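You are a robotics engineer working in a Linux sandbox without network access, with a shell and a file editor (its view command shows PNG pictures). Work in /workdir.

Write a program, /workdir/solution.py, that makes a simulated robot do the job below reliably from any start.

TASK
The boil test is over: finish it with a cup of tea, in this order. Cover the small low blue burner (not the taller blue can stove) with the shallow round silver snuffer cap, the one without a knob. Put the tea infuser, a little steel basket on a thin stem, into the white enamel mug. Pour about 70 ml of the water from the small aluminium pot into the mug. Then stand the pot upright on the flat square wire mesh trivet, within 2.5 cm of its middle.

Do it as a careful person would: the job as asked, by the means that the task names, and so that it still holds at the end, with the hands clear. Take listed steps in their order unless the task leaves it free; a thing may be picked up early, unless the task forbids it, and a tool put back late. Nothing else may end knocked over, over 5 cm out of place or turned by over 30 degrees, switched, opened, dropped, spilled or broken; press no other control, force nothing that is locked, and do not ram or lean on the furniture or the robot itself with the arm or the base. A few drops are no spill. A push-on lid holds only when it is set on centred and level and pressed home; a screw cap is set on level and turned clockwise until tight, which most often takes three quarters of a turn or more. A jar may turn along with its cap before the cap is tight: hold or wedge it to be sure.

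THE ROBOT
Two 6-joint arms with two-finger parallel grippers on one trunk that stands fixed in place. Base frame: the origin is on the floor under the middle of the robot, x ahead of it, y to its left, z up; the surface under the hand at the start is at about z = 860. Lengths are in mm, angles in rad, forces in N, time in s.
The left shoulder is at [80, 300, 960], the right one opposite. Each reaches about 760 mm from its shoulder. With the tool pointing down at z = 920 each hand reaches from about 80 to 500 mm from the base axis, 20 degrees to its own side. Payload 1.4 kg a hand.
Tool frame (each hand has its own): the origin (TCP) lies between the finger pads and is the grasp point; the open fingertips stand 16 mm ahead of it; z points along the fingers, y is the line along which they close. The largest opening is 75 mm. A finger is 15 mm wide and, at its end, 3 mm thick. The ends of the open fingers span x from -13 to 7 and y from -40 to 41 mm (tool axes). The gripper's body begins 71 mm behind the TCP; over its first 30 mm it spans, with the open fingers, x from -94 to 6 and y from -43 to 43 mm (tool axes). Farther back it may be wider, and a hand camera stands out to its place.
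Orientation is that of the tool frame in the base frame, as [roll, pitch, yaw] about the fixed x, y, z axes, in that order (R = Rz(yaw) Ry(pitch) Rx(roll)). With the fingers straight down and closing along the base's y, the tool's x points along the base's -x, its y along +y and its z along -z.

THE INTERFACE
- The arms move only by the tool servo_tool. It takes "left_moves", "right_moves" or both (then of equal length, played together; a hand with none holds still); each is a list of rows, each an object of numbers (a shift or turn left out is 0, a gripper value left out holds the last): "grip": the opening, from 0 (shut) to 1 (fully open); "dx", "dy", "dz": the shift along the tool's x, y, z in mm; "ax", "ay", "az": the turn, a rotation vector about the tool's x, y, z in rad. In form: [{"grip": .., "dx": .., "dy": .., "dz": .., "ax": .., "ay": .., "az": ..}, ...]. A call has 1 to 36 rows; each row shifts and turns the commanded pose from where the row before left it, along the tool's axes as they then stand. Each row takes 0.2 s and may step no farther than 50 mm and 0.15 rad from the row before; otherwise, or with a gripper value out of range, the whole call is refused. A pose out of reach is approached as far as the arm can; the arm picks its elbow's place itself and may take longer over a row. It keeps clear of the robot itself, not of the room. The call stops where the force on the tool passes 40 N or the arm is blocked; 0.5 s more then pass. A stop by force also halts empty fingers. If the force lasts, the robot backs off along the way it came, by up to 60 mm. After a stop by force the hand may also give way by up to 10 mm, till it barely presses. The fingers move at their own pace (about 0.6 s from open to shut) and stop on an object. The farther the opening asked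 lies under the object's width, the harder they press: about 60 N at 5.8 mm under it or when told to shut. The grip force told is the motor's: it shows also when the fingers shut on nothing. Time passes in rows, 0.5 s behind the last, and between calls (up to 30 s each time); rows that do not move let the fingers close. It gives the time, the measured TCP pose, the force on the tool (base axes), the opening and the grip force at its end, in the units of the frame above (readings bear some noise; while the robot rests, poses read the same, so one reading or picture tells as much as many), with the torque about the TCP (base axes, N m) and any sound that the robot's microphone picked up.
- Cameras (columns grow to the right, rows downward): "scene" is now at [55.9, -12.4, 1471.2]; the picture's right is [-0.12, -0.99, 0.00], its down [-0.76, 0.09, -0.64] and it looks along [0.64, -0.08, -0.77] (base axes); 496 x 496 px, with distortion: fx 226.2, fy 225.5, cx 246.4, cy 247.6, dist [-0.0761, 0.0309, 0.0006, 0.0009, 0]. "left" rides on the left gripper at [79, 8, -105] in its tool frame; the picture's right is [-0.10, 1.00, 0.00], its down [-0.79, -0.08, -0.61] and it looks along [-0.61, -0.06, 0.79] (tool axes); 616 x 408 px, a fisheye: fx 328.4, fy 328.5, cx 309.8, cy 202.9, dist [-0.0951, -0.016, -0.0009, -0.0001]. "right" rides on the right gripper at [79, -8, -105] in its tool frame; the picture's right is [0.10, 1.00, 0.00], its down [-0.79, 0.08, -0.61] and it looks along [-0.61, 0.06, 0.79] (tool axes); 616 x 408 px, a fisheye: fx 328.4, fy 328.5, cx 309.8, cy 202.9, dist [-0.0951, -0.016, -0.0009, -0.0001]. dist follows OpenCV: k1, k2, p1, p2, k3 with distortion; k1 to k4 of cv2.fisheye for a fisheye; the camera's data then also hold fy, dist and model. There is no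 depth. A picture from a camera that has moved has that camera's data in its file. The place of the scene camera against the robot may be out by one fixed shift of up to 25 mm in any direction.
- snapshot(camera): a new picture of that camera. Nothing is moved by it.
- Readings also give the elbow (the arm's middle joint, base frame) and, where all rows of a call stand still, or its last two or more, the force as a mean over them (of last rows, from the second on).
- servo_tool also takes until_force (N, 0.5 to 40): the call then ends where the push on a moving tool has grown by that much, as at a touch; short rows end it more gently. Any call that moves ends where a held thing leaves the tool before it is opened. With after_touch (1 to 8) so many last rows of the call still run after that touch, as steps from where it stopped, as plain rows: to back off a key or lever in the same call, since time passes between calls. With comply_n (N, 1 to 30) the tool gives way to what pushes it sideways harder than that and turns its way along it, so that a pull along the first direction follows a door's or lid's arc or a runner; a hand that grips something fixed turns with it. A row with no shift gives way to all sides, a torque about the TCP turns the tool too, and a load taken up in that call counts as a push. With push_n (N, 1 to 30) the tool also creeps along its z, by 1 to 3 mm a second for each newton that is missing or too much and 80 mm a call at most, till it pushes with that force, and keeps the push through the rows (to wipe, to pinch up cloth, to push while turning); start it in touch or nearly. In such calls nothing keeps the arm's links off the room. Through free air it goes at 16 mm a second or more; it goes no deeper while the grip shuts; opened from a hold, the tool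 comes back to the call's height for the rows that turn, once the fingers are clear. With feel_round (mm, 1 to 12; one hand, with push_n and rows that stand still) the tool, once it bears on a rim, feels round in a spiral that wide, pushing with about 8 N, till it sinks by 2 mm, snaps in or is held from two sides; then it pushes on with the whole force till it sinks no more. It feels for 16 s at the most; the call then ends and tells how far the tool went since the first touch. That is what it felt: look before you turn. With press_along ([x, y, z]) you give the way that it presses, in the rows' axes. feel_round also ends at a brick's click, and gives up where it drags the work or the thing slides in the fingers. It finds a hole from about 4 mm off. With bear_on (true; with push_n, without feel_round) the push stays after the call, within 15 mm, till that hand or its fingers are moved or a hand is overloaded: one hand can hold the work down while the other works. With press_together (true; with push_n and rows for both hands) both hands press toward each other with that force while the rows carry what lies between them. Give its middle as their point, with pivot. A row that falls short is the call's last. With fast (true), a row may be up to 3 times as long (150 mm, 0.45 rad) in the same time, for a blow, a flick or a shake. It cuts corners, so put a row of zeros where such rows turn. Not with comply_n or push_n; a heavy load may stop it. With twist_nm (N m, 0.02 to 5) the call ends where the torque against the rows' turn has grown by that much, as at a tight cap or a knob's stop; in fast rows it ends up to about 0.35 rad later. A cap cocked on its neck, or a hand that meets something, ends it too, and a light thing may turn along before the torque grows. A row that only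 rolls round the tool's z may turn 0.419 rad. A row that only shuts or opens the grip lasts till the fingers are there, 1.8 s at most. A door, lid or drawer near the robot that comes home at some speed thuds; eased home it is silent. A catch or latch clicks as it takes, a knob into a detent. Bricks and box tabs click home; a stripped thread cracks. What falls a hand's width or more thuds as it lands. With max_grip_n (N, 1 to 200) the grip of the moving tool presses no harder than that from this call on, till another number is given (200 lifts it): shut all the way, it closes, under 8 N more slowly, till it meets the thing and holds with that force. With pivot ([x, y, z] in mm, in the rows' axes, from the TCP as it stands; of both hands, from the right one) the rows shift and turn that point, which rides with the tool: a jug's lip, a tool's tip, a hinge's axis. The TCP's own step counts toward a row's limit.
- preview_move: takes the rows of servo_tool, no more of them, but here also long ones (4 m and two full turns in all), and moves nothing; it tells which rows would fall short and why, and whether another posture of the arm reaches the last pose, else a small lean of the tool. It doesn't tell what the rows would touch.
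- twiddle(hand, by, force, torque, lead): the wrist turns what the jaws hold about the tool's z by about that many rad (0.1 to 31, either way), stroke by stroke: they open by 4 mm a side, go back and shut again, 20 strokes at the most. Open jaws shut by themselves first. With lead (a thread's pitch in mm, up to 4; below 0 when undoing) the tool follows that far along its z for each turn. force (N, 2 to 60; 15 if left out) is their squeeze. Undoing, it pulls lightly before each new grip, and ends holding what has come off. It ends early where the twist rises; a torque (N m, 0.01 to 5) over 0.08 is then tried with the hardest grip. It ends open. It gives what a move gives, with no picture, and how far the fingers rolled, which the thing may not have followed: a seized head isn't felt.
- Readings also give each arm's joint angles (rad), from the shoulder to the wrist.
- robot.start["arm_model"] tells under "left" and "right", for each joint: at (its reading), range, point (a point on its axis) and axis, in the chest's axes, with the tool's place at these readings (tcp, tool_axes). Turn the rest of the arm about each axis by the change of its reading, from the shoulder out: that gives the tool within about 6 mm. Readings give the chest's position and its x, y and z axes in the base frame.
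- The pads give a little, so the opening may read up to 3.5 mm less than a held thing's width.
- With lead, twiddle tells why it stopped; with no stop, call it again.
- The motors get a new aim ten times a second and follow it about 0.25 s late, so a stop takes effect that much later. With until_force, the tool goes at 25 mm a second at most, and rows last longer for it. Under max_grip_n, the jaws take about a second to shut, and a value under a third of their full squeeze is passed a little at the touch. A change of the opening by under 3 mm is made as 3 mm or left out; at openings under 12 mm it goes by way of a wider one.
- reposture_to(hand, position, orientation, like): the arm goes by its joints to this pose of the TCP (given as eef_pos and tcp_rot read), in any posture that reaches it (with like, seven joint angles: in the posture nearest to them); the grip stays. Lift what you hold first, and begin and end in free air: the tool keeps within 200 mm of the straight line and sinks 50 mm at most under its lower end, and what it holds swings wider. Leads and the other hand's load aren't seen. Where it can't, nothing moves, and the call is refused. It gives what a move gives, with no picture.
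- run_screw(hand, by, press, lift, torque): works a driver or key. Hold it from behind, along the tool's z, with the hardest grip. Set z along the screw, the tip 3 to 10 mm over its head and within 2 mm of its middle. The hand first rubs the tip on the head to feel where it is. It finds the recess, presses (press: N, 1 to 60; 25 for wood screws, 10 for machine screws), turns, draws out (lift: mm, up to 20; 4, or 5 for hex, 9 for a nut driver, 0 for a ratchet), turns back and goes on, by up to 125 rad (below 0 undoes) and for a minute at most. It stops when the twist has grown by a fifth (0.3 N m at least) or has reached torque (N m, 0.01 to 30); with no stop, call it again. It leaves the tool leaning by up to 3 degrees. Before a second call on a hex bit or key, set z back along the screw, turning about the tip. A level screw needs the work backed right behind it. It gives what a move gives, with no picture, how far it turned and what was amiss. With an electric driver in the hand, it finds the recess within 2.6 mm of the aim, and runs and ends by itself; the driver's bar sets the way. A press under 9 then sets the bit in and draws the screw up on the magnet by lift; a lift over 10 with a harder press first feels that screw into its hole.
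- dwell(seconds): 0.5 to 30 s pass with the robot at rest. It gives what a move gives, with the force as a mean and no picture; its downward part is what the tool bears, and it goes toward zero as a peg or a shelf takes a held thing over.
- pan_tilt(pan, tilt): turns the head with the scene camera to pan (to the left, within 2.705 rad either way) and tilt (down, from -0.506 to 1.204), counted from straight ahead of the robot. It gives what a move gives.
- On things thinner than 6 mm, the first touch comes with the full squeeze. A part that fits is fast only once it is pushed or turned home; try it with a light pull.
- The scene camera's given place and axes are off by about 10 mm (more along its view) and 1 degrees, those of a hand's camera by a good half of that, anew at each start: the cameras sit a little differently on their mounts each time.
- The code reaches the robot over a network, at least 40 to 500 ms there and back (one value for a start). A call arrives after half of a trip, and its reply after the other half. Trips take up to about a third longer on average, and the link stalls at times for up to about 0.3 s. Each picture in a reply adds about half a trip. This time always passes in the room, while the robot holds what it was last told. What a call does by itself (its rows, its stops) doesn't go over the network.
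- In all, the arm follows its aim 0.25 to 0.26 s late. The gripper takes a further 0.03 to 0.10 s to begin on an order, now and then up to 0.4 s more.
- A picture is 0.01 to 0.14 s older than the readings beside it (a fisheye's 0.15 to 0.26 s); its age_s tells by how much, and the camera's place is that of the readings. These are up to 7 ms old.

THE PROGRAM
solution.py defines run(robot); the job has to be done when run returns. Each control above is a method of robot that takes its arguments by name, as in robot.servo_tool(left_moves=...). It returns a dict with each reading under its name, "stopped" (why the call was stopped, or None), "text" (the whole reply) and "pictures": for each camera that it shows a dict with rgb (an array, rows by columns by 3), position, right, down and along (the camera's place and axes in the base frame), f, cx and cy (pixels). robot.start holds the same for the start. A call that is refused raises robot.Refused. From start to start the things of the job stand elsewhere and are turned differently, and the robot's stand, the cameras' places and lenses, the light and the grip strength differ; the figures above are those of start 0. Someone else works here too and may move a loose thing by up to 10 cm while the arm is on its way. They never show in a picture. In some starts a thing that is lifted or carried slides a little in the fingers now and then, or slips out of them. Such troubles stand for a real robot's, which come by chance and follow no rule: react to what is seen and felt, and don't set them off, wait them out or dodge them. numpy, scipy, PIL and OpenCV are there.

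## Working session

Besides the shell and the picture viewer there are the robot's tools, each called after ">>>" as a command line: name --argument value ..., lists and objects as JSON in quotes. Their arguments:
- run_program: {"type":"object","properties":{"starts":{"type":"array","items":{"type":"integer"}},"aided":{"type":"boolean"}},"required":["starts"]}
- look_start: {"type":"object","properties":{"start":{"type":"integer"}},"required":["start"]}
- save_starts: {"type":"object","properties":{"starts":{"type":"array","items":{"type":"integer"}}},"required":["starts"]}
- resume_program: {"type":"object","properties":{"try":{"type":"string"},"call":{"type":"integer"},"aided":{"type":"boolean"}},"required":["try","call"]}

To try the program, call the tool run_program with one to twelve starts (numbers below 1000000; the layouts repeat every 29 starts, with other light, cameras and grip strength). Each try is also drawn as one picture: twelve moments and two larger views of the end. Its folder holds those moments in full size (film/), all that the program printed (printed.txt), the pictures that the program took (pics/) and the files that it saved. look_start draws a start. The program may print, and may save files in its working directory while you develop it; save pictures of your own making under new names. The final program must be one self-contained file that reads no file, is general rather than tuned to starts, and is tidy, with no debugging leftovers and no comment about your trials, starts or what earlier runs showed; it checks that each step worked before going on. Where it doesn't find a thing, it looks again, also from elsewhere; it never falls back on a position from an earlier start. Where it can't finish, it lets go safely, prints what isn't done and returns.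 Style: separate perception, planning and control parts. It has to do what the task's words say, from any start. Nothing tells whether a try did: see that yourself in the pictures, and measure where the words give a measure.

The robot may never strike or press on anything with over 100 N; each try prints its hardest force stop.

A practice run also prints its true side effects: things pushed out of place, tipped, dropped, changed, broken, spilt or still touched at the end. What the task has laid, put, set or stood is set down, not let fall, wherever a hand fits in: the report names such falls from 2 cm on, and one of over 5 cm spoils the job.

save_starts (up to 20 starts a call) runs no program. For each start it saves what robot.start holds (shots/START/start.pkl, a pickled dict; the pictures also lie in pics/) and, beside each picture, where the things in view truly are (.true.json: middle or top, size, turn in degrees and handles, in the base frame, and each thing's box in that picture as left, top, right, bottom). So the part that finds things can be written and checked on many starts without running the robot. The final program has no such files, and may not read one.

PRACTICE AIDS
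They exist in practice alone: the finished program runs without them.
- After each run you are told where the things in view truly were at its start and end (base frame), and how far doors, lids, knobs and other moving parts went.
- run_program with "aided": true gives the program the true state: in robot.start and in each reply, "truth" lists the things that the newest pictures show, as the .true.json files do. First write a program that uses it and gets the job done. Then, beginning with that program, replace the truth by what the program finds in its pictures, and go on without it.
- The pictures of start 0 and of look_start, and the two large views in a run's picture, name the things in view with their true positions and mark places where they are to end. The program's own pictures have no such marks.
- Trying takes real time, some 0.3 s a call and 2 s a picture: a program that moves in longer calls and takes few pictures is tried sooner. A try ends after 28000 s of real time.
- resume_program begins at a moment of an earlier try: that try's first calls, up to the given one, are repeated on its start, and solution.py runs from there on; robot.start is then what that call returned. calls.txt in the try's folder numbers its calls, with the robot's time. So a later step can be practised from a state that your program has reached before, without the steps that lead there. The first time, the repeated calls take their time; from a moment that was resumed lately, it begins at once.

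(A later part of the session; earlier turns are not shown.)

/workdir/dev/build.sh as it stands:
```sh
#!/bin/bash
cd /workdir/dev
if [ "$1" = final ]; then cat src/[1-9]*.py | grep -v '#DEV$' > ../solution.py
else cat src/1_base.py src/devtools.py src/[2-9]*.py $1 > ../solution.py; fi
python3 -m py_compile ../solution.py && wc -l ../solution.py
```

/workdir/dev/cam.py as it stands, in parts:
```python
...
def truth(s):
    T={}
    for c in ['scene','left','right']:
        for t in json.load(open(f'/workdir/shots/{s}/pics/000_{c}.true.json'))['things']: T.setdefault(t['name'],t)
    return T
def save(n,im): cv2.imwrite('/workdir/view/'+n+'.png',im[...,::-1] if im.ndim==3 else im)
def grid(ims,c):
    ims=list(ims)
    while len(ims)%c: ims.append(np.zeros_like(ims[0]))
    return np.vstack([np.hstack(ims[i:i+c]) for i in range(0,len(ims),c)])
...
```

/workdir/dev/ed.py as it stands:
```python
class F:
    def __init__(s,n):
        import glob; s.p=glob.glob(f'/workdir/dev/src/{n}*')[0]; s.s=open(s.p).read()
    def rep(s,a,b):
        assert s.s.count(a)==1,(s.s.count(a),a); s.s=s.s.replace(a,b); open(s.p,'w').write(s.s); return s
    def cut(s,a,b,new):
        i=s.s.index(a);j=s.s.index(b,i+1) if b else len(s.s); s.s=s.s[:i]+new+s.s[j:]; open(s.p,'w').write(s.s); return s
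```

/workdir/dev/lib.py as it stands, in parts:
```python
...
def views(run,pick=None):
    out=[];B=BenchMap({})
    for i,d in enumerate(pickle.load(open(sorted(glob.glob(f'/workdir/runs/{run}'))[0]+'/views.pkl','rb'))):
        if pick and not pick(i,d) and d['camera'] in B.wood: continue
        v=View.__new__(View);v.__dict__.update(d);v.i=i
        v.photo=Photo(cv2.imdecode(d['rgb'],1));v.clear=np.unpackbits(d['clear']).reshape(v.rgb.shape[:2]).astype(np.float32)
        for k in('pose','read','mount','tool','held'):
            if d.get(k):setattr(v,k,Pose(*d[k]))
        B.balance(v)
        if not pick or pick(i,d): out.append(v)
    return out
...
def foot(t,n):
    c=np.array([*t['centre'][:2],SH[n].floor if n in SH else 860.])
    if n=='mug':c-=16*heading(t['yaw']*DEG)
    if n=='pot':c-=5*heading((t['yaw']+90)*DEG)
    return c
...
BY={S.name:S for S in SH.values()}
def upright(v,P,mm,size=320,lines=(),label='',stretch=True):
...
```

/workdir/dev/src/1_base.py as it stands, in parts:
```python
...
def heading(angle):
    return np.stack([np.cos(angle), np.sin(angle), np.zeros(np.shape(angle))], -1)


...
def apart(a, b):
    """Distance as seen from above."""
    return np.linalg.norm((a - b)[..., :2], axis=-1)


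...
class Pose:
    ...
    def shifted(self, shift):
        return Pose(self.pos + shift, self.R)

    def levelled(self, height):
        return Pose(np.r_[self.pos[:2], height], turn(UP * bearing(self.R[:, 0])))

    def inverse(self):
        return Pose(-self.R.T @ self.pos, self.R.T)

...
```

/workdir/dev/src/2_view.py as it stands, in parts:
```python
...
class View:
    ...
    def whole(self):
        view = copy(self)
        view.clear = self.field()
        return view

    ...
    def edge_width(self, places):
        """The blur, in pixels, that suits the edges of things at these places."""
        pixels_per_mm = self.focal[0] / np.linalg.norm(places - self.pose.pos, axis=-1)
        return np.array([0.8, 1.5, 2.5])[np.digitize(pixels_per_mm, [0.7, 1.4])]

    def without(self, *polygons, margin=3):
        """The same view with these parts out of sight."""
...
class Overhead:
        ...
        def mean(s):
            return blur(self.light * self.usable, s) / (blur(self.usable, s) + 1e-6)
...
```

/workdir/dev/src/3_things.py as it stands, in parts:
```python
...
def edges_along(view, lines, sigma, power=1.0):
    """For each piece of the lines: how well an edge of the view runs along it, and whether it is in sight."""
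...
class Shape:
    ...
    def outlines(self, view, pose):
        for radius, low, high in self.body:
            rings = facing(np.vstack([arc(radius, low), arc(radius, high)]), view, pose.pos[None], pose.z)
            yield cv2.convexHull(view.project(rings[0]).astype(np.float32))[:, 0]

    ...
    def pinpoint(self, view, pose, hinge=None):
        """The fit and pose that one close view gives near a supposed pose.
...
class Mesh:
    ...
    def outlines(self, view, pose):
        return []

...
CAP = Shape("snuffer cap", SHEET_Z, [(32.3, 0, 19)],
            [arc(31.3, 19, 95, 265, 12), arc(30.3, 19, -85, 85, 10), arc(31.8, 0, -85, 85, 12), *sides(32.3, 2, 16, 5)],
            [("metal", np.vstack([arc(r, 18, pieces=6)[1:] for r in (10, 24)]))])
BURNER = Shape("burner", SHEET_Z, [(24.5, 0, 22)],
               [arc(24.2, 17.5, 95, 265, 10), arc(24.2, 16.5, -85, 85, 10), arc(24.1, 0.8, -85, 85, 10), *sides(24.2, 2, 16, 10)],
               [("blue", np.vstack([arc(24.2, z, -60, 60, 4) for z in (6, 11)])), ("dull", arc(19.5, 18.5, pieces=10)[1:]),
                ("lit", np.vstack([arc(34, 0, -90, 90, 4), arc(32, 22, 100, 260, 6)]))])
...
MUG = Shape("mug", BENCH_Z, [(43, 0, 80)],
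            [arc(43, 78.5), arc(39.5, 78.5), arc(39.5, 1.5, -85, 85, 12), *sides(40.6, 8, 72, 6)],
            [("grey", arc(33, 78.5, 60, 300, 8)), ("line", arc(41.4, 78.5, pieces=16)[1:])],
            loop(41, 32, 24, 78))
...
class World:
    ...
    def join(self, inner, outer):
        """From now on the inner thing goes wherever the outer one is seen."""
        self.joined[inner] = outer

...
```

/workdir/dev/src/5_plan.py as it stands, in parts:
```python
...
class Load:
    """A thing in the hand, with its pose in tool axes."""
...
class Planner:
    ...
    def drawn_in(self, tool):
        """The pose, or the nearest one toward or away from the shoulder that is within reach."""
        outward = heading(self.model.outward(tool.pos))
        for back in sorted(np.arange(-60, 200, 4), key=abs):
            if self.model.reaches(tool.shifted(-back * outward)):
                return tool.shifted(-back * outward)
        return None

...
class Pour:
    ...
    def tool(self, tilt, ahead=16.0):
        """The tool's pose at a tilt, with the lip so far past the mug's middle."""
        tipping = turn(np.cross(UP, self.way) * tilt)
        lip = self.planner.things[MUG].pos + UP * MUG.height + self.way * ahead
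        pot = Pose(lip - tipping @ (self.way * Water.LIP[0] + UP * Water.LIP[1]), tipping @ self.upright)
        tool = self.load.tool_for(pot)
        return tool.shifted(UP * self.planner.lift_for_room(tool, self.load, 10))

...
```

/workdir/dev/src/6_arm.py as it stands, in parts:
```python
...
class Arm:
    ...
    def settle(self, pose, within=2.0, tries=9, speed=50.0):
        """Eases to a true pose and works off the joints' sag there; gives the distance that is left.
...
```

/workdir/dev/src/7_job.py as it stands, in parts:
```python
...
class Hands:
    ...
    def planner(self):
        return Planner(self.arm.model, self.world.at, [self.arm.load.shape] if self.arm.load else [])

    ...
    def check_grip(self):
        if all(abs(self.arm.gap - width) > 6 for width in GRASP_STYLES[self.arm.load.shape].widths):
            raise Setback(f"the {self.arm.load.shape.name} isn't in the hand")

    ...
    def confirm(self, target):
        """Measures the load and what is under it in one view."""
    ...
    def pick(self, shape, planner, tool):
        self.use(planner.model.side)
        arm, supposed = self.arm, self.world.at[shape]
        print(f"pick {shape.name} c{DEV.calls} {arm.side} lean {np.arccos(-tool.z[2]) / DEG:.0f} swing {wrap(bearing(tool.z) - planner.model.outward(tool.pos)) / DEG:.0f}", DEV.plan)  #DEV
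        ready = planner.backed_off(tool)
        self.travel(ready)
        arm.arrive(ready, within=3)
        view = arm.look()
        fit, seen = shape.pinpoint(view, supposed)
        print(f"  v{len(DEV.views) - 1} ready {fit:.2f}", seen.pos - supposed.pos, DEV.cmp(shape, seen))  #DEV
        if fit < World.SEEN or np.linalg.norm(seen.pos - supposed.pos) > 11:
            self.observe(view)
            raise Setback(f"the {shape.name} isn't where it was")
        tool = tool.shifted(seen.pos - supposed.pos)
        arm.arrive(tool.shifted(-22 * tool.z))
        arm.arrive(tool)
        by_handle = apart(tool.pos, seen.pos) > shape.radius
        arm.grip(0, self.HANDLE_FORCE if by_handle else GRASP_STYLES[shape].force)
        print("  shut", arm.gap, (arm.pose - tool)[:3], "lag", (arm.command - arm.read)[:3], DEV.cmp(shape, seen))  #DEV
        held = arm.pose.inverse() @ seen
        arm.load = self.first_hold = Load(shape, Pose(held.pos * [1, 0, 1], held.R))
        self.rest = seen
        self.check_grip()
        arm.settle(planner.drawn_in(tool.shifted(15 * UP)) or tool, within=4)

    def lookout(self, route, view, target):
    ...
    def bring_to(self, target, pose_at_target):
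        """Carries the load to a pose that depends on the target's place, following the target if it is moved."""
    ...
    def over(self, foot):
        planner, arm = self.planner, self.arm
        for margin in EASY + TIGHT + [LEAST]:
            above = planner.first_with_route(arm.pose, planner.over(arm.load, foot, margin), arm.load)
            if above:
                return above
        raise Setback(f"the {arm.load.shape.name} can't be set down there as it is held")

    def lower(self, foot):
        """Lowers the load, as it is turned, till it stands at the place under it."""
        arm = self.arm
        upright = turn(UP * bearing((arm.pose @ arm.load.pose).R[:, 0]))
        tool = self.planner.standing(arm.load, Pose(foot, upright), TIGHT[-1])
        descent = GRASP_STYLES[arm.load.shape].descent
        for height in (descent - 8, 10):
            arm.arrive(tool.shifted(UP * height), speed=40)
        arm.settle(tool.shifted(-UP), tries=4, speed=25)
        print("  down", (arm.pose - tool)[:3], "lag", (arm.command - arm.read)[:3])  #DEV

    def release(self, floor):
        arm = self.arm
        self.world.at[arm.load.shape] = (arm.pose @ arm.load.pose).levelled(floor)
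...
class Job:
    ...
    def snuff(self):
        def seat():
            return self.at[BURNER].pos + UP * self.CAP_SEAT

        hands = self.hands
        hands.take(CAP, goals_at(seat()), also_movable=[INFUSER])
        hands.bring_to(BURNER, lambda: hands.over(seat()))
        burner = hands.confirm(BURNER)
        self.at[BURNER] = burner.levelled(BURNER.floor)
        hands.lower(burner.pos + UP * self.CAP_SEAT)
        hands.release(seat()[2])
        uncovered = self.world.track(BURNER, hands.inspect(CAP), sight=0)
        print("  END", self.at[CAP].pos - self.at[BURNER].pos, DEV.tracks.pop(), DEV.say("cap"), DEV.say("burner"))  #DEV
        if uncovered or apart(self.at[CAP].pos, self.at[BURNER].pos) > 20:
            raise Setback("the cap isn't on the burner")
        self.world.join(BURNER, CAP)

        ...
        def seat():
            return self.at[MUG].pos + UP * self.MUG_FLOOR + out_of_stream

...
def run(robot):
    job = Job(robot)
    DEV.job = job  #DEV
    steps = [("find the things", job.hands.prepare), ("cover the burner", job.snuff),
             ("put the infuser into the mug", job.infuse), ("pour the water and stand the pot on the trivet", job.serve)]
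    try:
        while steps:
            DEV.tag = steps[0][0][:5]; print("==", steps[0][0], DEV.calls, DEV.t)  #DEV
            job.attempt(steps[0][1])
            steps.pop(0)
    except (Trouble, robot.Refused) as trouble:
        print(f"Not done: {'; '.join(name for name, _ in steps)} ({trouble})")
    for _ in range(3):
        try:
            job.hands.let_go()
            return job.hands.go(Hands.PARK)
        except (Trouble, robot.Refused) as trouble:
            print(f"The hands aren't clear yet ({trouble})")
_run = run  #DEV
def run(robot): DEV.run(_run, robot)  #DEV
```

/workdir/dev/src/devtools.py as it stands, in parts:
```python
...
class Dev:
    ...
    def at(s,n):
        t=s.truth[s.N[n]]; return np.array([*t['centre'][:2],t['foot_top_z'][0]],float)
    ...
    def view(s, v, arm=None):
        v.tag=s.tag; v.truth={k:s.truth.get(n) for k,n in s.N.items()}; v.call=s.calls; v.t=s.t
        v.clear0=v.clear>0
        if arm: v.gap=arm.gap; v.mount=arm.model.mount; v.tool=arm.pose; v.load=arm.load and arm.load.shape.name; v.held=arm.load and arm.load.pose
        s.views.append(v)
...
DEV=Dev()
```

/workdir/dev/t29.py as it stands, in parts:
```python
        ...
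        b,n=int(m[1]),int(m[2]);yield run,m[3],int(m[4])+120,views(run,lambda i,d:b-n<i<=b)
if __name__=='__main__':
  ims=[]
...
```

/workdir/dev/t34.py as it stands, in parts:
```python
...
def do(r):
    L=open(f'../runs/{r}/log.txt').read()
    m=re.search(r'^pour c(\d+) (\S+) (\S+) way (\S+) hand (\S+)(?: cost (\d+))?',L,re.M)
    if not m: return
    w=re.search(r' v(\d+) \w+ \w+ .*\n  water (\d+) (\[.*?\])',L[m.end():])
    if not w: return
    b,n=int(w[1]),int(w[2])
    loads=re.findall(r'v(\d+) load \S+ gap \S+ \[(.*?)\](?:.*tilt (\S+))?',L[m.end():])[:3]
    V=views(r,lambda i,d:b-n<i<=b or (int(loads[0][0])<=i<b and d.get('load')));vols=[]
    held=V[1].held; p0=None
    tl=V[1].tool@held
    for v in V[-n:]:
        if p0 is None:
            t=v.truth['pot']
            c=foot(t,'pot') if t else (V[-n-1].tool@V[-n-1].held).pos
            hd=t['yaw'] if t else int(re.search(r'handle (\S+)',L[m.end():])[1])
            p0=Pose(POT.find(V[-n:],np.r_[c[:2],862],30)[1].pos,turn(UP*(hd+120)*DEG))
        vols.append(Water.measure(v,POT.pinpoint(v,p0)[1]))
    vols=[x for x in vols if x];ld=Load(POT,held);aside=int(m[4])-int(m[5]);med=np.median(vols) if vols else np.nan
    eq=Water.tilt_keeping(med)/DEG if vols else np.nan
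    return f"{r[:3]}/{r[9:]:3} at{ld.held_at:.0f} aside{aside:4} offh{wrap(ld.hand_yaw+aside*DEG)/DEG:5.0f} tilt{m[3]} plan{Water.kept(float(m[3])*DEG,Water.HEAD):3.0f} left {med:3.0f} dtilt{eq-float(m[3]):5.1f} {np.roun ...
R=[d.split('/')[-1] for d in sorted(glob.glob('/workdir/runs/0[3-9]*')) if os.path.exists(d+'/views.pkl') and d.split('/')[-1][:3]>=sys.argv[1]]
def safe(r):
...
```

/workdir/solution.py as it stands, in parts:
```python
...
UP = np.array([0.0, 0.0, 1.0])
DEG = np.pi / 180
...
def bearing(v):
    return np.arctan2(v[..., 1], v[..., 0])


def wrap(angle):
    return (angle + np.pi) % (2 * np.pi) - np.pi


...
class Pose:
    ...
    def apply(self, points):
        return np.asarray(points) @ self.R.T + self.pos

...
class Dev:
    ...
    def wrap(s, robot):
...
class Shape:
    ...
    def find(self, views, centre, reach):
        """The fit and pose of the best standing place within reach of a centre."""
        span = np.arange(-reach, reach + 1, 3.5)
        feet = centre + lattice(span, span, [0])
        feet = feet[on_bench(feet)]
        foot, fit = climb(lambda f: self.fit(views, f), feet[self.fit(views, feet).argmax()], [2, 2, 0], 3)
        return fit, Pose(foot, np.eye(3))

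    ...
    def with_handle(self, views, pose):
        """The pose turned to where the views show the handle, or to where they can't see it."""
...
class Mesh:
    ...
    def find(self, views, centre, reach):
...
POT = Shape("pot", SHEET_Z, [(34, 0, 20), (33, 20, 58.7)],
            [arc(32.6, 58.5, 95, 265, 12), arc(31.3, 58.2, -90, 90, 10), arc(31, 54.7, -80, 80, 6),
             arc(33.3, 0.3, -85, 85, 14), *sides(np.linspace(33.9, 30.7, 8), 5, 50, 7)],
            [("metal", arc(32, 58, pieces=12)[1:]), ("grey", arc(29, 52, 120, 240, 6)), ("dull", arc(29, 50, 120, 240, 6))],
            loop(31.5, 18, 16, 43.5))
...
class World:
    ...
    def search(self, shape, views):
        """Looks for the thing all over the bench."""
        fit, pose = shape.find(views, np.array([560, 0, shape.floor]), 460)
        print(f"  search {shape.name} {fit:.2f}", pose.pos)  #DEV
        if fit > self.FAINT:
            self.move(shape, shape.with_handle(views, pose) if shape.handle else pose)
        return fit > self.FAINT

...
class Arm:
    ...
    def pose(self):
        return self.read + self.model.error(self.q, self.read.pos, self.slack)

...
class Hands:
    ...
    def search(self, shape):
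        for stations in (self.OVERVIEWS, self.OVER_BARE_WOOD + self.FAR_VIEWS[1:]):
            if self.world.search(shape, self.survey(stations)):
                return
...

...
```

View /workdir/view/a.png

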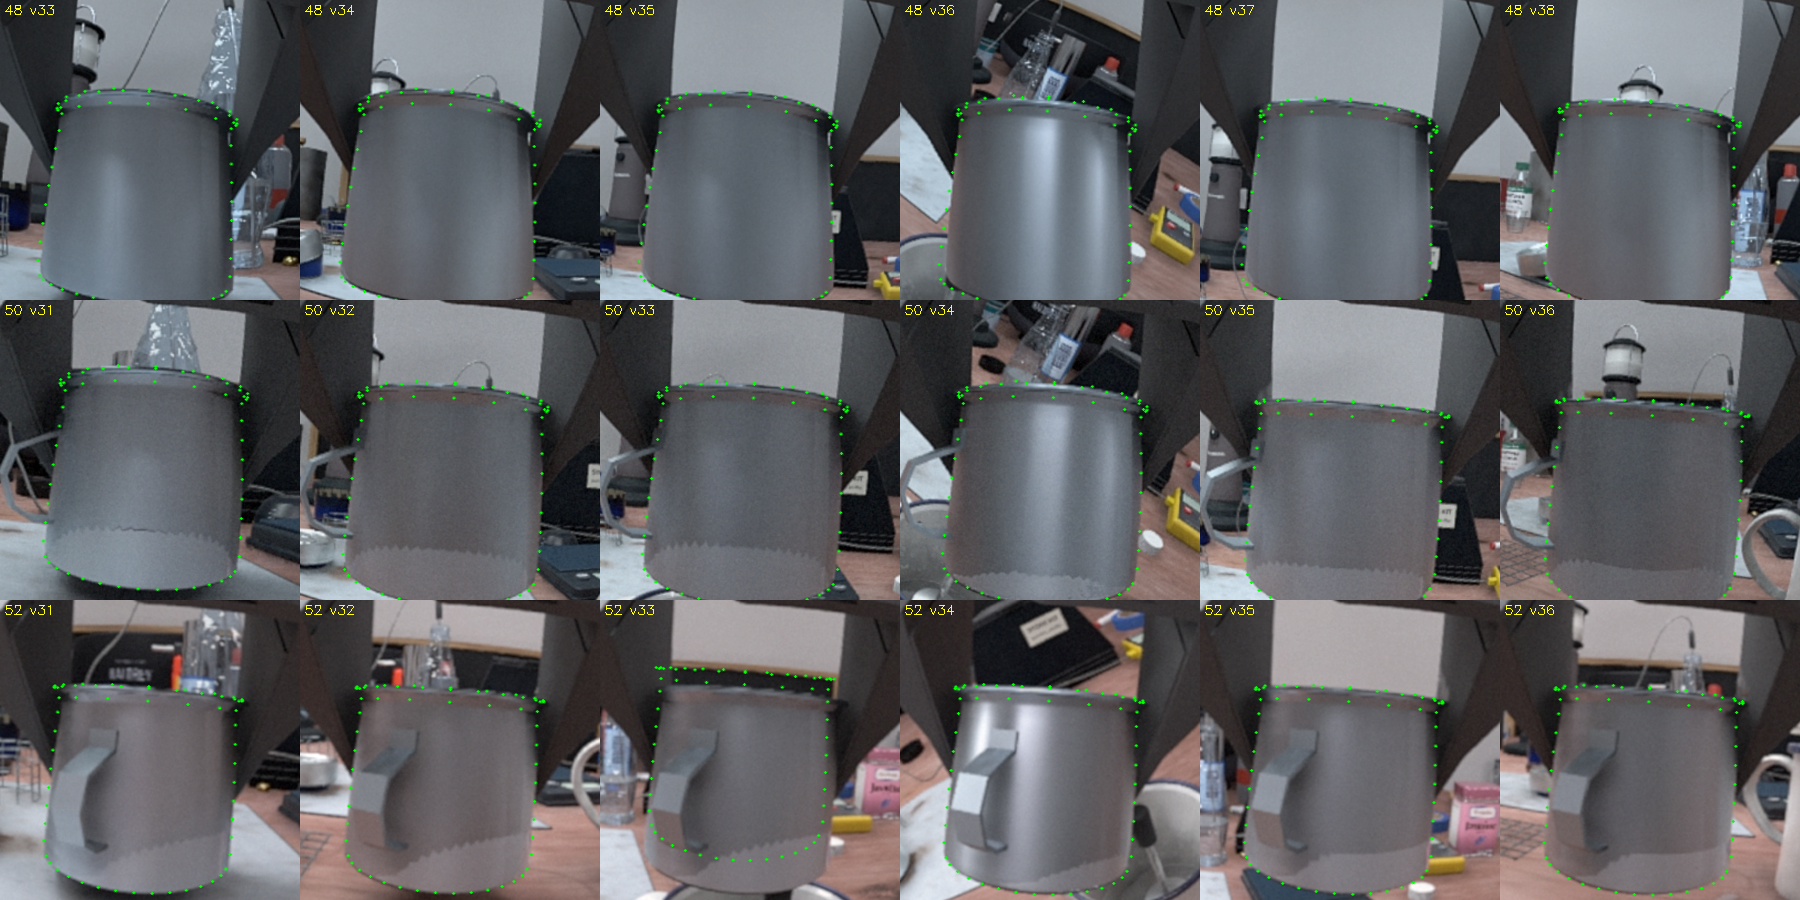

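```bash
cd /workdir/dev; for r in 034_start10 037_start9 038_start0 039_start2 044_start7 046_start41; do grep -o "POT: GraspStyle.*force=[0-9]*" ../runs/$r/solution.py | grep -o "force.*"; done | tr '\n' ' '; cat > t35.py <<'E'
from lib import *
import re
from multiprocessing import Pool
TR={'047_start48':(723,-111,-100),'047_start49':(697,-47,178),'047_start50':(713,-103,1),'047_start52':(649,-100,48)}
def get(r):
    L=open(f'../runs/{r}/log.txt').read()
    w=re.search(r' v(\d+) \w+ \w+ .*\n  water (\d+) (\[.*?\])',L)
    if not w: return
    b,n=int(w[1]),int(w[2]);V=views(r,lambda i,d:b-n<=i<=b)
    t=V[-1].truth['pot'] or dict(centre=TR[r][:2],yaw=TR[r][2])
    p=POT.find(V[:1],foot(t,'pot'),14)[1]
    return V,p,(t['yaw']+120)*DEG
R=[d.split('/')[-1] for d in sorted(glob.glob('/workdir/runs/0[3-9]*')) if os.path.exists(d+'/views.pkl') and d.split('/')[-1][:3] in('034','035','037','038','039','044','046','047')]
if __name__=='__main__':
  ims=[]
  for r in R:
    g=get(r)
    if not g: continue
    V,p,h=g;q=POT.with_handle(V,p);e=gaussian_filter1d(POT.ev,1.5,mode='wrap');B=np.arange(-180,180,3)*DEG
    near=np.abs(wrap(B-h))<25*DEG;away=bearing(p.pos-V[0].pose.pos)
    print(r[:3],r[9:],f'rel {wrap(h-away)/DEG:.0f} err {wrap(bearing(q.R[:,0])-h)/DEG:.0f} true {e[near].max():.2f} other {e[np.abs(wrap(B-h))>45*DEG].max():.2f} at {wrap(B[np.where(np.abs(wrap(B-h))>45*DEG,e,-9).argmax()]-away)/DEG:.0f}',end=' ; ')
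    if r=='047_start48':
        for v in V: ims.append(upright(v,p.apply(UP*30),55,400,[q.apply([[a,0,b] for a,b in POT.handle])],f'v{v.i}'))
  save('a',grid(ims,4))
E
python3 t35.py
```

```text
force=60 force=60 force=60 force=13 force=16 034 1 rel -167 err -12 true 1.33 other 0.00 at 31 ; 034 10 rel 171 err 13 true 0.52 other 0.00 at -35 ; 034 12 rel -172 err -8 true 1.07 other 0.00 at -45 ; 034 20 rel -83 err -5 true 2.24 other 0.00 at -34 ; 035 1 rel -166 err -12 true 1.38 other 0.00 at 35 ; 035 10 rel 170 err 10 true 0.64 other 0.00 at -33 ; 035 16 rel 155 err 13 true 0.58 other 0.00 at -33 ; 035 28 rel -100 err 0 true 1.66 other 0.24 at -157 ; 037 11 rel -109 err 3 true 1.92 other 0.56 at 95 ; 037 22 rel 77 err 8 true 1.68 other 0.00 at -32 ; 037 24 rel -109 err 2 true 1.86 other 0.00 at -35 ; 037 9 rel -79 err -1 true 1.35 other 0.23 at -164 ; 038 0 rel -54 err -5 true 0.75 other 0.00 at 43 ; 038 1 rel -167 err -12 true 1.34 other 0.00 at 31 ; 038 2 rel 11 err -46 true 0.00 other 0.00 at -35 ; 038 3 rel -109 err 1 true 1.90 other 0.45 at -159 ; 039 2 rel 10 err 173 true 0.00 other 0.20 at -177 ; 039 4 rel 84 err 8 true 1.30 other 0.17 at -163 ; 039 5 rel 150 err 8 true 0.41 other 0.05 at 83 ; 039 6 rel -36 err -6 true 0.39 other -0.00 at 12 ; 044 17 rel 170 err 10 true 0.84 other 0.00 at -48 ; 044 25 rel -169 err -11 true 0.92 other 0.00 at 9 ; 044 7 rel -128 err 5 true 0.79 other 0.00 at -15 ; 044 8 rel 123 err 10 true 0.83 other 0.21 at -164 ; 046 41 rel -172 err -8 true 0.91 other 0.01 at -15 ; 046 42 rel -159 err -10 true 0.81 other 0.01 at -16 ; 046 43 rel 13 err 4 true 0.03 other -0.09 at 98 ; 046 44 rel -23 err -3 true 0.14 other -0.12 at 94 ; 047 48 rel 5 err -92 true 0.00 other 0.15 at -87 ; 047 49 rel -84 err 2 true 1.53 other 0.00 at -1 ; 047 50 rel 104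 err 8 true 1.30 other 0.16 at -164 ; 047 52 rel 150 err 9 true 0.70 other 0.00 at -15 ; 
```

View /workdir/view/a.png

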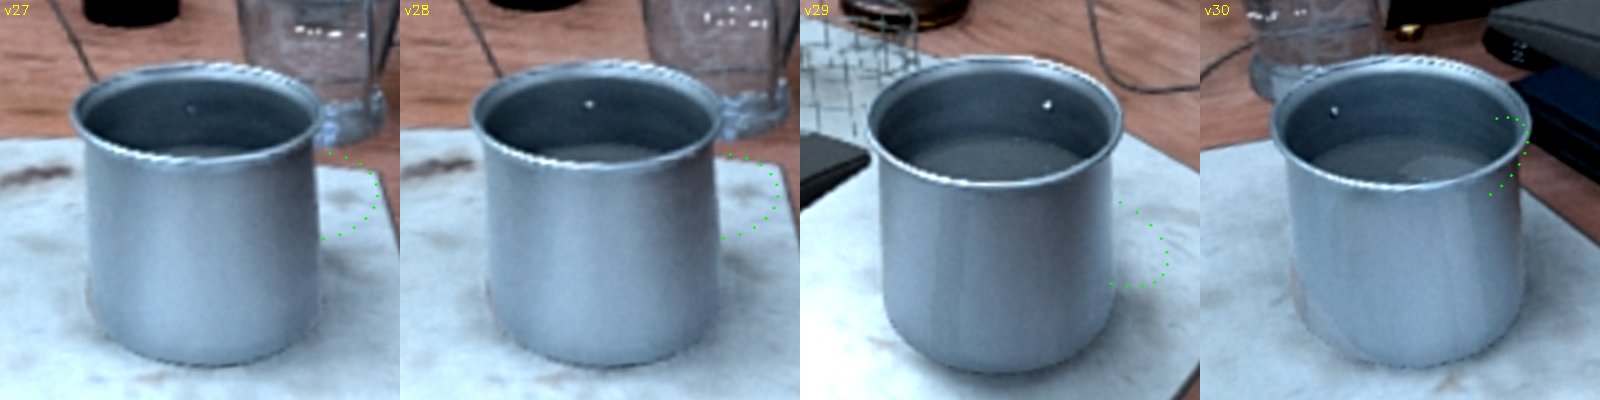

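```bash
cd /workdir/dev; python3 - <<'E'
from ed import F
F(3).rep("""            evidence += ((along - 0.22) * np.where(in_front[:, None], seen, beside)).mean(1)
""","""            behind = np.exp(-(wrap(bearings - bearing(pose.pos - view.pose.pos)) / (50 * DEG)) ** 2)
            evidence += ((along - 0.22) * np.where(in_front[:, None], seen, beside)).mean(1) + 0.09 * behind * seen.mean(1)
""")
F(5).rep("force=16,","force=35,")
F(7).rep("70.0, 54.0","70.0, 59.0")
E
python3 t35.py | tr ';' '\n' | awk '{printf "%s/%s:%s(%s,%s) ",$1,$2,$6,$8,$10}'; echo; cat > t36.py <<'E'
from t35 import *
for r in R[:-4]:
    V=views(r,lambda i,d:1<=i<=10);t=V[-1].truth['mug'];p=MUG.find(V,foot(t,'mug'),14)[1]
    q=MUG.with_handle(V,p);e=gaussian_filter1d(MUG.ev,1.5,mode='wrap');B=np.arange(-180,180,3)*DEG;h=t['yaw']*DEG
    print(f"{r[9:]}:{wrap(bearing(q.R[:,0])-h)/DEG:.0f}({e.max():.1f},{e[np.abs(wrap(B-h))>45*DEG].max():.1f})",end=' ')
E
python3 t36.py
```

```text
034/1:-12(1.33,0.36) 034/10:13(0.52,0.36) 034/12:-8(1.07,0.36) 034/20:-5(2.25,0.36) 035/1:-12(1.38,0.36) 035/10:10(0.64,0.36) 035/16:13(0.58,0.36) 035/28:0(1.67,0.36) 037/11:3(1.93,0.57) 037/22:8(1.70,0.36) 037/24:2(1.86,0.36) 037/9:-1(1.38,0.36) 038/0:-5(0.84,0.36) 038/1:-12(1.34,0.36) 038/2:-10(0.36,0.22) 038/3:1(1.90,0.45) 039/2:-10(0.29,0.20) 039/4:8(1.32,0.29) 039/5:8(0.41,0.29) 039/6:-6(0.58,0.28) 044/17:10(0.84,0.29) 044/25:-11(0.92,0.29) 044/7:5(0.80,0.29) 044/8:10(0.83,0.29) 046/41:-8(0.91,0.29) 046/42:-10(0.81,0.29) 046/43:4(0.30,0.04) 046/44:-3(0.39,0.12) 047/48:-5(0.29,0.19) 047/49:2(1.58,0.29) 047/50:8(1.30,0.29) 047/52:9(0.70,0.29) /:(,) 
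1:-11(0.5,0.4) 10:2(2.6,0.5) 12:5(3.1,0.5) 20:1(3.1,0.2) 1:-8(0.5,0.4) 10:2(2.5,0.5) 16:-9(0.5,0.3) 28:-4(0.8,0.0) 11:-6(1.4,0.3) 22:-9(1.1,0.3) 24:6(1.2,0.0) 9:-2(0.5,0.2) 0:6(1.1,0.3) 1:-8(0.5,0.4) 2:7(2.1,0.4) 3:5(1.2,0.5) 2:7(2.3,0.4) 4:-3(0.8,0.2) 5:4(0.8,0.2) 6:10(0.9,0.2) 17:3(1.8,0.5) 25:7(2.0,0.4) 7:-8(0.9,0.5) 8:-5(1.1,0.4) 41:5(3.1,0.5) 42:-146(0.5,0.5) 43:-7(1.9,0.2) 44:4(2.1,0.4) 
```

```bash
cd /workdir/dev; python3 - <<'E'
from ed import F
F(3).cut("    def with_handle(","        self.__dict__['ev']",'''    def with_handle(self, views, pose):
        """The pose turned to where the views show the handle's two edges, or else to where the thing hides it."""
        bearings = np.arange(-180, 180, 3) * DEG
        radius, height = np.transpose(self.handle)
        middles = pose.pos + heading(bearings)[:, None] * radius[:, None] + height[:, None] * UP
        evidence = np.zeros(len(bearings))
        for view, aside in product(views, (-HW, HW)):
            lines = middles + aside * heading(bearings + np.pi / 2)[:, None]
            along, seen = edges_along(view, lines, float(view.edge_width(pose.pos)))
            beside = edges_along(view.without(*self.outlines(view, pose), margin=1), lines, 1.0)[1]
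            in_front = heading(bearings) @ (view.pose.pos - pose.pos) > 1.5 * self.radius
            behind = np.exp(-(wrap(bearings - bearing(pose.pos - view.pose.pos)) / (50 * DEG)) ** 2)
            evidence += ((along - 0.22) * np.where(in_front[:, None], seen, beside)).mean(1) + BU * behind * seen.mean(1)
''')
E
cat > t36.py <<'E'
import t35,lib
from t35 import *
def do(r):
    out={};S=[]
    if g:=get(r): S.append((POT,*g))
    V=views(r,lambda i,d:1<=i<=10);t=V[-1].truth['mug']
    if t: S.append((MUG,V,MUG.find(V,foot(t,'mug'),14)[1],t['yaw']*DEG))
    for T,V,p,h in S:
      for lib.HW,lib.BU in product((0,3,4,5),(0,.05)):
        q=T.with_handle(V,p);e=gaussian_filter1d(T.ev,1.5,mode='wrap')/2;B=np.arange(-180,180,3)*DEG;d=np.abs(wrap(B-h))/DEG
        out[T.name,lib.HW,lib.BU]=(wrap(bearing(q.R[:,0])-h)/DEG,e[d<25].max()-e[d>60].max(),r[9:])
    return out
with Pool(2) as p: O=p.map(do,R,1)
for k in O[0]:
    x=sorted((o[k] for o in O if k in o),key=lambda a:a[1]);print(k,'med err',np.median([abs(a[0]) for a in x]).round(),*[f'{c}:{b:.2f}' for a,b,c in x[:8]])
E
python3 t36.py
```

```text
('pot', 0, 0) med err 8.0 2:-0.20 48:-0.15 2:0.05 43:0.12 44:0.26 5:0.36 6:0.52 10:0.52
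('pot', 0, 0.05) med err 8.0 2:-0.04 48:-0.02 2:0.17 5:0.25 43:0.26 10:0.32 44:0.34 16:0.38
('pot', 3, 0) med err 5.0 48:-0.04 2:-0.04 2:0.08 10:0.13 43:0.18 10:0.26 5:0.26 44:0.28
('pot', 3, 0.05) med err 5.0 10:-0.07 10:0.06 5:0.10 48:0.10 16:0.11 2:0.12 2:0.20 44:0.32
('pot', 4, 0) med err 4.0 2:0.03 48:0.03 10:0.04 2:0.10 10:0.12 16:0.18 43:0.23 12:0.27
('pot', 4, 0.05) med err 5.0 10:-0.16 10:-0.08 16:-0.02 12:0.08 5:0.17 48:0.17 42:0.18 2:0.19
('pot', 5, 0) med err 2.0 10:0.01 2:0.02 48:0.04 10:0.08 12:0.11 16:0.11 2:0.14 25:0.17
('pot', 5, 0.05) med err 4.0 10:-0.19 10:-0.12 12:-0.09 16:-0.09 25:0.01 41:0.11 42:0.12 5:0.16
('mug', 0, 0) med err 5.0 9:0.29 42:0.40 16:0.42 1:0.48 1:0.52 1:0.54 7:0.69 4:0.76
('mug', 0, 0.05) med err 6.0 42:0.17 1:0.26 16:0.27 1:0.31 1:0.33 9:0.46 7:0.54 4:0.68
('mug', 3, 0) med err 4.0 9:0.28 42:0.35 1:0.39 1:0.39 1:0.41 16:0.44 7:0.61 6:0.63
('mug', 3, 0.05) med err 4.0 42:0.12 1:0.17 1:0.17 1:0.19 16:0.28 9:0.44 7:0.46 6:0.59
('mug', 4, 0) med err 4.0 9:0.27 42:0.31 1:0.32 1:0.34 1:0.35 16:0.45 7:0.55 6:0.58
('mug', 4, 0.05) med err 3.0 42:0.08 1:0.10 1:0.12 1:0.14 16:0.30 7:0.40 9:0.43 6:0.54
('mug', 5, 0) med err 3.0 1:0.25 1:0.26 1:0.27 9:0.29 42:0.32 16:0.49 7:0.50 6:0.66
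('mug', 5, 0.05) med err 3.0 1:0.03 1:0.04 1:0.05 42:0.09 16:0.33 7:0.35 9:0.45 22:0.54
```

```bash
cd /workdir/dev; python3 - <<'E'
from ed import F
F(3).cut("    def with_handle(","        self.__dict__['ev']",'''    def with_handle(self, views, pose):
        """The pose turned to where the views show the handle, or else to where the thing hides it."""
        bearings = np.arange(-180, 180, 3) * DEG
        radius, height = np.transpose(self.handle)
        lines = pose.pos + heading(bearings)[:, None] * radius[:, None] + height[:, None] * UP
        evidence, hidden = np.zeros(len(bearings)), np.ones(len(bearings))
        for view in views:
            along, seen = edges_along(view, lines, float(view.edge_width(pose.pos)))
            beside = edges_along(view.without(*self.outlines(view, pose), margin=1), lines, 1.0)[1]
            in_front = heading(bearings) @ (view.pose.pos - pose.pos) > 1.5 * self.radius
            shown = np.where(in_front[:, None], seen, beside)
            evidence += ((along - 0.22) * shown).mean(1)
            hidden *= 1 - shown.mean(1)
        evidence += 0.33 * gaussian_filter1d(hidden, 5, mode="wrap")
''')
E
python3 t35.py | tr ';' '\n' | awk '{printf "%s/%s:%s(%s,%s) ",$1,$2,$6,$8,$10}'; echo; sed -i 's/product((0,3,4,5),(0,.05))/[(0,0)]/' t36.py; python3 t36.py
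```

```text
034/1:-12(1.33,0.33) 034/10:13(0.52,0.33) 034/12:-8(1.07,0.33) 034/20:-5(2.24,0.33) 035/1:-12(1.38,0.33) 035/10:10(0.64,0.33) 035/16:13(0.58,0.33) 035/28:0(1.66,0.33) 037/11:3(1.92,0.56) 037/22:8(1.69,0.33) 037/24:2(1.86,0.33) 037/9:-1(1.37,0.33) 038/0:-5(0.89,0.33) 038/1:-12(1.34,0.33) 038/2:-10(0.33,0.30) 038/3:1(1.90,0.45) 039/2:-10(0.30,0.20) 039/4:8(1.30,0.29) 039/5:8(0.41,0.29) 039/6:-3(0.46,0.26) 044/17:10(0.84,0.30) 044/25:-11(0.92,0.30) 044/7:5(0.79,0.30) 044/8:10(0.83,0.29) 046/41:-8(0.91,0.29) 046/42:-10(0.81,0.30) 046/43:-14(0.29,-0.06) 046/44:-3(0.33,0.04) 047/48:-5(0.29,0.15) 047/49:2(1.53,0.30) 047/50:8(1.30,0.29) 047/52:9(0.70,0.29) /:(,) 
('pot', 0, 0) med err 8.0 2:0.05 5:0.06 48:0.07 2:0.08 10:0.10 16:0.12 10:0.15 43:0.19
('mug', 0, 0) med err 5.0 42:0.13 9:0.15 16:0.20 1:0.23 1:0.24 1:0.25 6:0.34 7:0.34
```

```bash
cd /workdir/dev; for d in ../runs/0{34,35,37,38,39,44,46,47}_*; do echo -n "${d:17}:"; sed -n '/== cover/,/== put/p' $d/log.txt | grep -E "down|END" | tail -2 | sed -E 's/lag \[.* (\S+) *\]/lag\1/; s/ bur .*//; s/down//; s/END//; s/(\.[0-9])[0-9]/\1/g' | tr -s ' ' | tr '\n' ' '; echo -n '; '; done
```

```text
1: [-1.0 0.0 -1.7] lag-0.9  [ 5.8 -0.4 8. ] ; 10: [0.1 0.2 0.8] lag-5.5  [ 3.2 -1.8 8. ] ; 12: [ 0.0 -0.5 -0.0] lag-5.8  [-1.0 2.5 8. ] ; 20: [ 0.3 -0.0 -0.9] lag-7.7  [1.3 0.5 8. ] ; 1: [ 0.8 0.0 -0.5] lag3.2  [ 9.4 -1.4 8. ] ; 10: [-1.3 1.2 -0.5] lag-2.8  [2.1 0.2 8. ] ; 16: [ 0.5 -1.6 0.2] lag-10.0  [ 0.5 -2.2 8. ] ; 28: [ 1.8 -1.6 2.0] lag-17.0  [ 0.5 -2.2 8. ] ; 11: [0.7 0.3 2.1] lag-0.1  [ 2.8 -0.7 8. ] ; 22: [ 0.2 -0.4 -0.8] lag-6.1  [ 1.9 -1.4 8. ] ; 24: [ 1.5 -1.0 7.2 ] lag-24.8  [-0.3 -1.1 8. ] ; 9: [ 0.5 -0.2 0.3] lag-7.3  [ 5.1 -0.7 8. ] ; 0: [ 0.6 0.7 -2.0] lag-5.1  [2.6 0.2 8. ] ; 1: [-0.7 -0.8 -0.1] lag3.1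  [ 8.2 -3.3 8. ] ; 2: [-0.7 -0.5 -1.6 ] lag-4.9  [ 1.7 -2.1 8. ] ; 3: [-0.3 -1.0 -0.0] lag-7.5  [ 1.1 -0.0 8. ] ; 2: [ 0.1 -0.0 -0.4] lag-5.7  [2.0 0.0 8. ] ; 4: [ 1.1 -1.0 0.0] lag-5.4  [ 2.2 -1.0 8. ] ; 5: [ 0.0 0.1 -1.7] lag-5.1  [0.0 2.1 8. ] ; 6: [ 0.1 -0.8 -0.8] lag-4.1  [1.6 0.1 8. ] ; 17: [-0.2 -0.5 1.4 ] lag-3.7  [ 4.7 -1.1 8. ] ; 25: [ 0.4 0.2 -0.4] lag-1.4  [ 3.3 -0.1 8. ] ; 7: [ 1.2 -1.1 -0.8] lag-5.7  [ 1.8 -0.7 8. ] ; 8: [-0.0 -0.5 -0.9] lag-5.9  [0.4 0.9 8. ] ; 41: [ 0.5 -0.0 0.7] lag7.5  [1.9 0.9 8. ] ; 42: [-0.4 -0.1 1.5] lag0.7  [0.5 0.4 8. ] ; 43: [-0.1 -0.2 0.8] lag-1.6  [1.8 0.2 8. ] ; 44: [0.7 0.0 0.5] lag-2.0  [-0.1 -0. 8. ] ; 48: [-0.0 0.4 7.0] lag-24.4  [-9.1 8.5 8. ] ; 49: [ 0.9 0.3 -1.2] lag-7.9  [ 1.4 -0.7 8. ] ; 50: [-0.7 0.2 0.2] lag-1.4  [ 1.6 -0.2 8. ] ; 52: [0.3 0.1 0.5] lag6.4  [ 3.4 -1.9 8. ] ; 
```

```bash
cd /workdir/dev; python3 - <<'E'
from ed import F
F(7).rep('''        """Lowers the load, as it is turned, till it stands at the place under it."""''','''        """Lowers the load, as it is turned, till it stands at the place under it; tells if it got all the way down."""''')
F(7).rep('''"lag", (arm.command - arm.read)[:3])  #DEV

    def release''','''"lag", (arm.command - arm.read)[:3])  #DEV
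        return arm.pose.pos[2] - tool.pos[2] < 4.5

    def release''')
F(7).cut("        hands.bring_to(BURNER,","        hands.release(seat()[2])",'''        for _ in range(3):
            hands.bring_to(BURNER, lambda: hands.over(seat()))
            burner = hands.confirm(BURNER)
            self.at[BURNER] = burner.levelled(BURNER.floor)
            if hands.lower(burner.pos + UP * self.CAP_SEAT):
                break
            hands.lift(hands.first_hold)
''')
F(7).rep('''        if uncovered or apart(self.at[CAP].pos, self.at[BURNER].pos) > 20:''','''        if uncovered or apart(self.at[CAP].pos, self.at[BURNER].pos) > CAP.radius:''')
F(7).rep('''        arm.load = self.first_hold = Load(shape, Pose(held.pos * [1, 0, 1], held.R))
        self.rest = seen
        self.check_grip()
        arm.settle(planner.drawn_in(tool.shifted(15 * UP)) or tool, within=4)
''','''        self.first_hold, self.rest = Load(shape, Pose(held.pos * [1, 0, 1], held.R)), seen
        self.lift(tool)

    def lift(self, tool):
        self.arm.load = self.first_hold
        self.check_grip()
        self.arm.settle(self.planner.drawn_in(tool.shifted(15 * UP)) or tool, within=4)
''').rep("hands.lift(hands.first_hold)","hands.lift(hands.arm.pose)")
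E
./build.sh; cat resume.sh; cat x9.py; grep -n -B3 -A12 "confirm" ../runs/037_start24/log.txt | head -22 | cut -c1-150
```

```text
2001 ../solution.py
#!/bin/bash
# resume.sh run call experiment.py
cd /workdir/dev
python3 -c "
import pickle;print('STATE =',pickle.load(open('/workdir/runs/$1/states.pkl','rb'))[$2])" > /tmp/st.py
cat $3 >> /tmp/st.py; ./build.sh /tmp/st.py
def _run(robot):
    J=DEV.job=DEV.restore(robot,STATE);H=J.hands;arm=H.arm;arm.command=arm.read
    say=lambda w:print(w,arm.reply['t'],arm.gap,arm.reply['right_grip_force'],arm.pose.pos)
    say('start');arm.look();say('look');print(DEV.say('pot'))
    DEV.view(View('scene',robot.snapshot(camera='scene')['pictures']['scene']));print(DEV.say('pot'))
    for i in range(2): arm.play([arm.command]*3);say('wait')
    arm.grip(0);say('shut');arm.play([arm.command]*3);say('wait')
    arm.load=None;arm.grip(75);arm.follow([arm.pose.shifted(40*UP)]);H.travel(H.planner.viewpoint(np.array([490,-350,880.]),90));arm.look();print(DEV.say('pot'))
38-  v15 load 0.55 gap 64.3 [-1.1 -0.7  2.   0.   0. ] vs truth [ 1.8 -2.   1.7] tilt 0.6/1
39-  v15 pot 0.47 [ 1 -4] | bur 0.87 [ 4 -3]
40-  v16 load 0.62 gap 64.3 [ 3.8  3.8 -6.2  0.   0.7] vs truth [-3.1  4.3  1.6] tilt 1.4/1
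41:  confirm 0.87 [-0.07 -1.09  2.24] vs truth [ 0.9 -0.6  1.7] tilt 0.0/0
42-   settle -3.7 -3.3 [-0.2  0.3 -0.6] 0.4 sag 2.0
43-   settle -6.6 -2.8 [-0.   0.8 -0.6] 0.2 sag -5.3
44-   settle -9.9 -9.6 -8.2 [-1.6  1.1 -8.2] 0.4 sag -16.0
45-  down [ 1.57 -1.06  7.2 ] lag [ -8.96   5.19 -24.83]
46- v17 left True 831 1638 [ 0.8  1.4  0.7  0.1  0.1 -0.1] 3
47-  v17 pot 0.84 [0 0] | snu 0.80 [-2  0]
48-  END [-0.34 -1.11  8.  ] bur 0.00 sight 0.0 wide 0.13 [-14 -14] cap [651.0, 27.0, 879.0] yaw -146.0 tilt 0 z [870.0, 889.0] burner [655.0, 28.0, 8
49-== put the infuser into the mug 90 187.3
50-  v18 mug 0.64 [ 0 -2] | pot 0.76 [-2  0] | snu 0.65 [ 0 -2] | inf 0.62 [ 0 -2] | tri 0.54 [1 0]
51- v19 left True 917 1902 [ 0.7 -0.8  0.9 -0.2 -0.1  0.2] 3
52-  v19 mug 0.64 [4 1] | inf 0.69 [0 2] | tri 0.74 [1 1]
53-pick infuser c96 left lean 44 swing 0 (24, 24, 16)
--
99-pour c179 35.8 78.9 way 29 hand -26
100-   settle [1.3 0.4 0. ] 0.6 sag 6.2
101-  v34 load 0.66 gap 62.2 [ 0.5 -0.4 -0.2  0.   0. ] vs truth [ 3.  -0.6  0.7] tilt 35.1/35
102:  confirm 0.62 [-2.11  3.17  8.11] vs truth [-1.1  1.7  8.1] tilt 0.0/0
103-   settle 5.4 5.1 [ 0.1 -0.2  1.4] 0.2 sag 14.6
```

```bash
cd /workdir/dev; cat > t37.py <<'E'
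from lib import *
from multiprocessing import Pool
def do(r):
    out=[];last=-9
    for v in views(r,lambda i,d:d.get('load')):
        S=BY[v.load]
        if v.i!=last+1: held=v.held
        last=v.i;sup=v.tool@held
        fit,seen=S.pinpoint(v.whole(),sup,hinge=v.tool.R[:,1])
        d=((seen-sup).reshape(2,3)@v.tool.R/[[1],[DEG]]).ravel()[[0,1,2,4]]
        if fit>.3: held=v.tool.inverse()@seen
        if np.abs(d).max()>3.5 or fit<.36: out.append(f"{v.i}{v.load[0]}{fit:.2f}{d.round().astype(int).tolist()}".replace(' ',''))
    return r[1:3]+'/'+r[9:]+' '+' '.join(out) if out else ''
R=[d.split('/')[-1] for d in sorted(glob.glob('/workdir/runs/0[3-9]*')) if d.split('/')[-1][:3] in('034','035','037','038','039','044','046','047')]
with Pool(2) as p: print(*filter(None,p.map(do,R,1)),sep=' ; ')
E
time python3 t37.py
```

```text
34/10 14s0.33[1,0,1,0] 15s0.29[0,0,0,0] 21i0.62[0,0,4,0] ; 34/12 21i0.58[1,0,-4,0] ; 34/20 28s0.44[2,-1,-6,0] 52p0.37[3,1,-5,0] 61p0.62[4,0,0,0] ; 35/10 37p0.53[-1,0,4,0] ; 37/11 13s0.61[2,0,-4,0] ; 37/9 22i0.60[-1,0,4,0] ; 38/1 36p0.35[1,2,1,0] ; 38/2 32p0.48[16,-1,12,11] ; 39/2 22i0.65[-5,-1,0,0] 31p0.57[4,0,-2,0] ; 39/4 22i0.66[-2,0,-4,0] ; 44/25 48p0.51[4,0,-1,0] 50p0.47[5,0,-1,0] ; 46/42 34p0.60[6,1,7,0] ; 46/43 40p0.57[7,-1,0,0] ; 47/50 32p0.46[4,0,2,0] 35p0.55[0,0,4,-6]
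real	3m34.195s
user	6m45.616s
sys	0m4.457s
```

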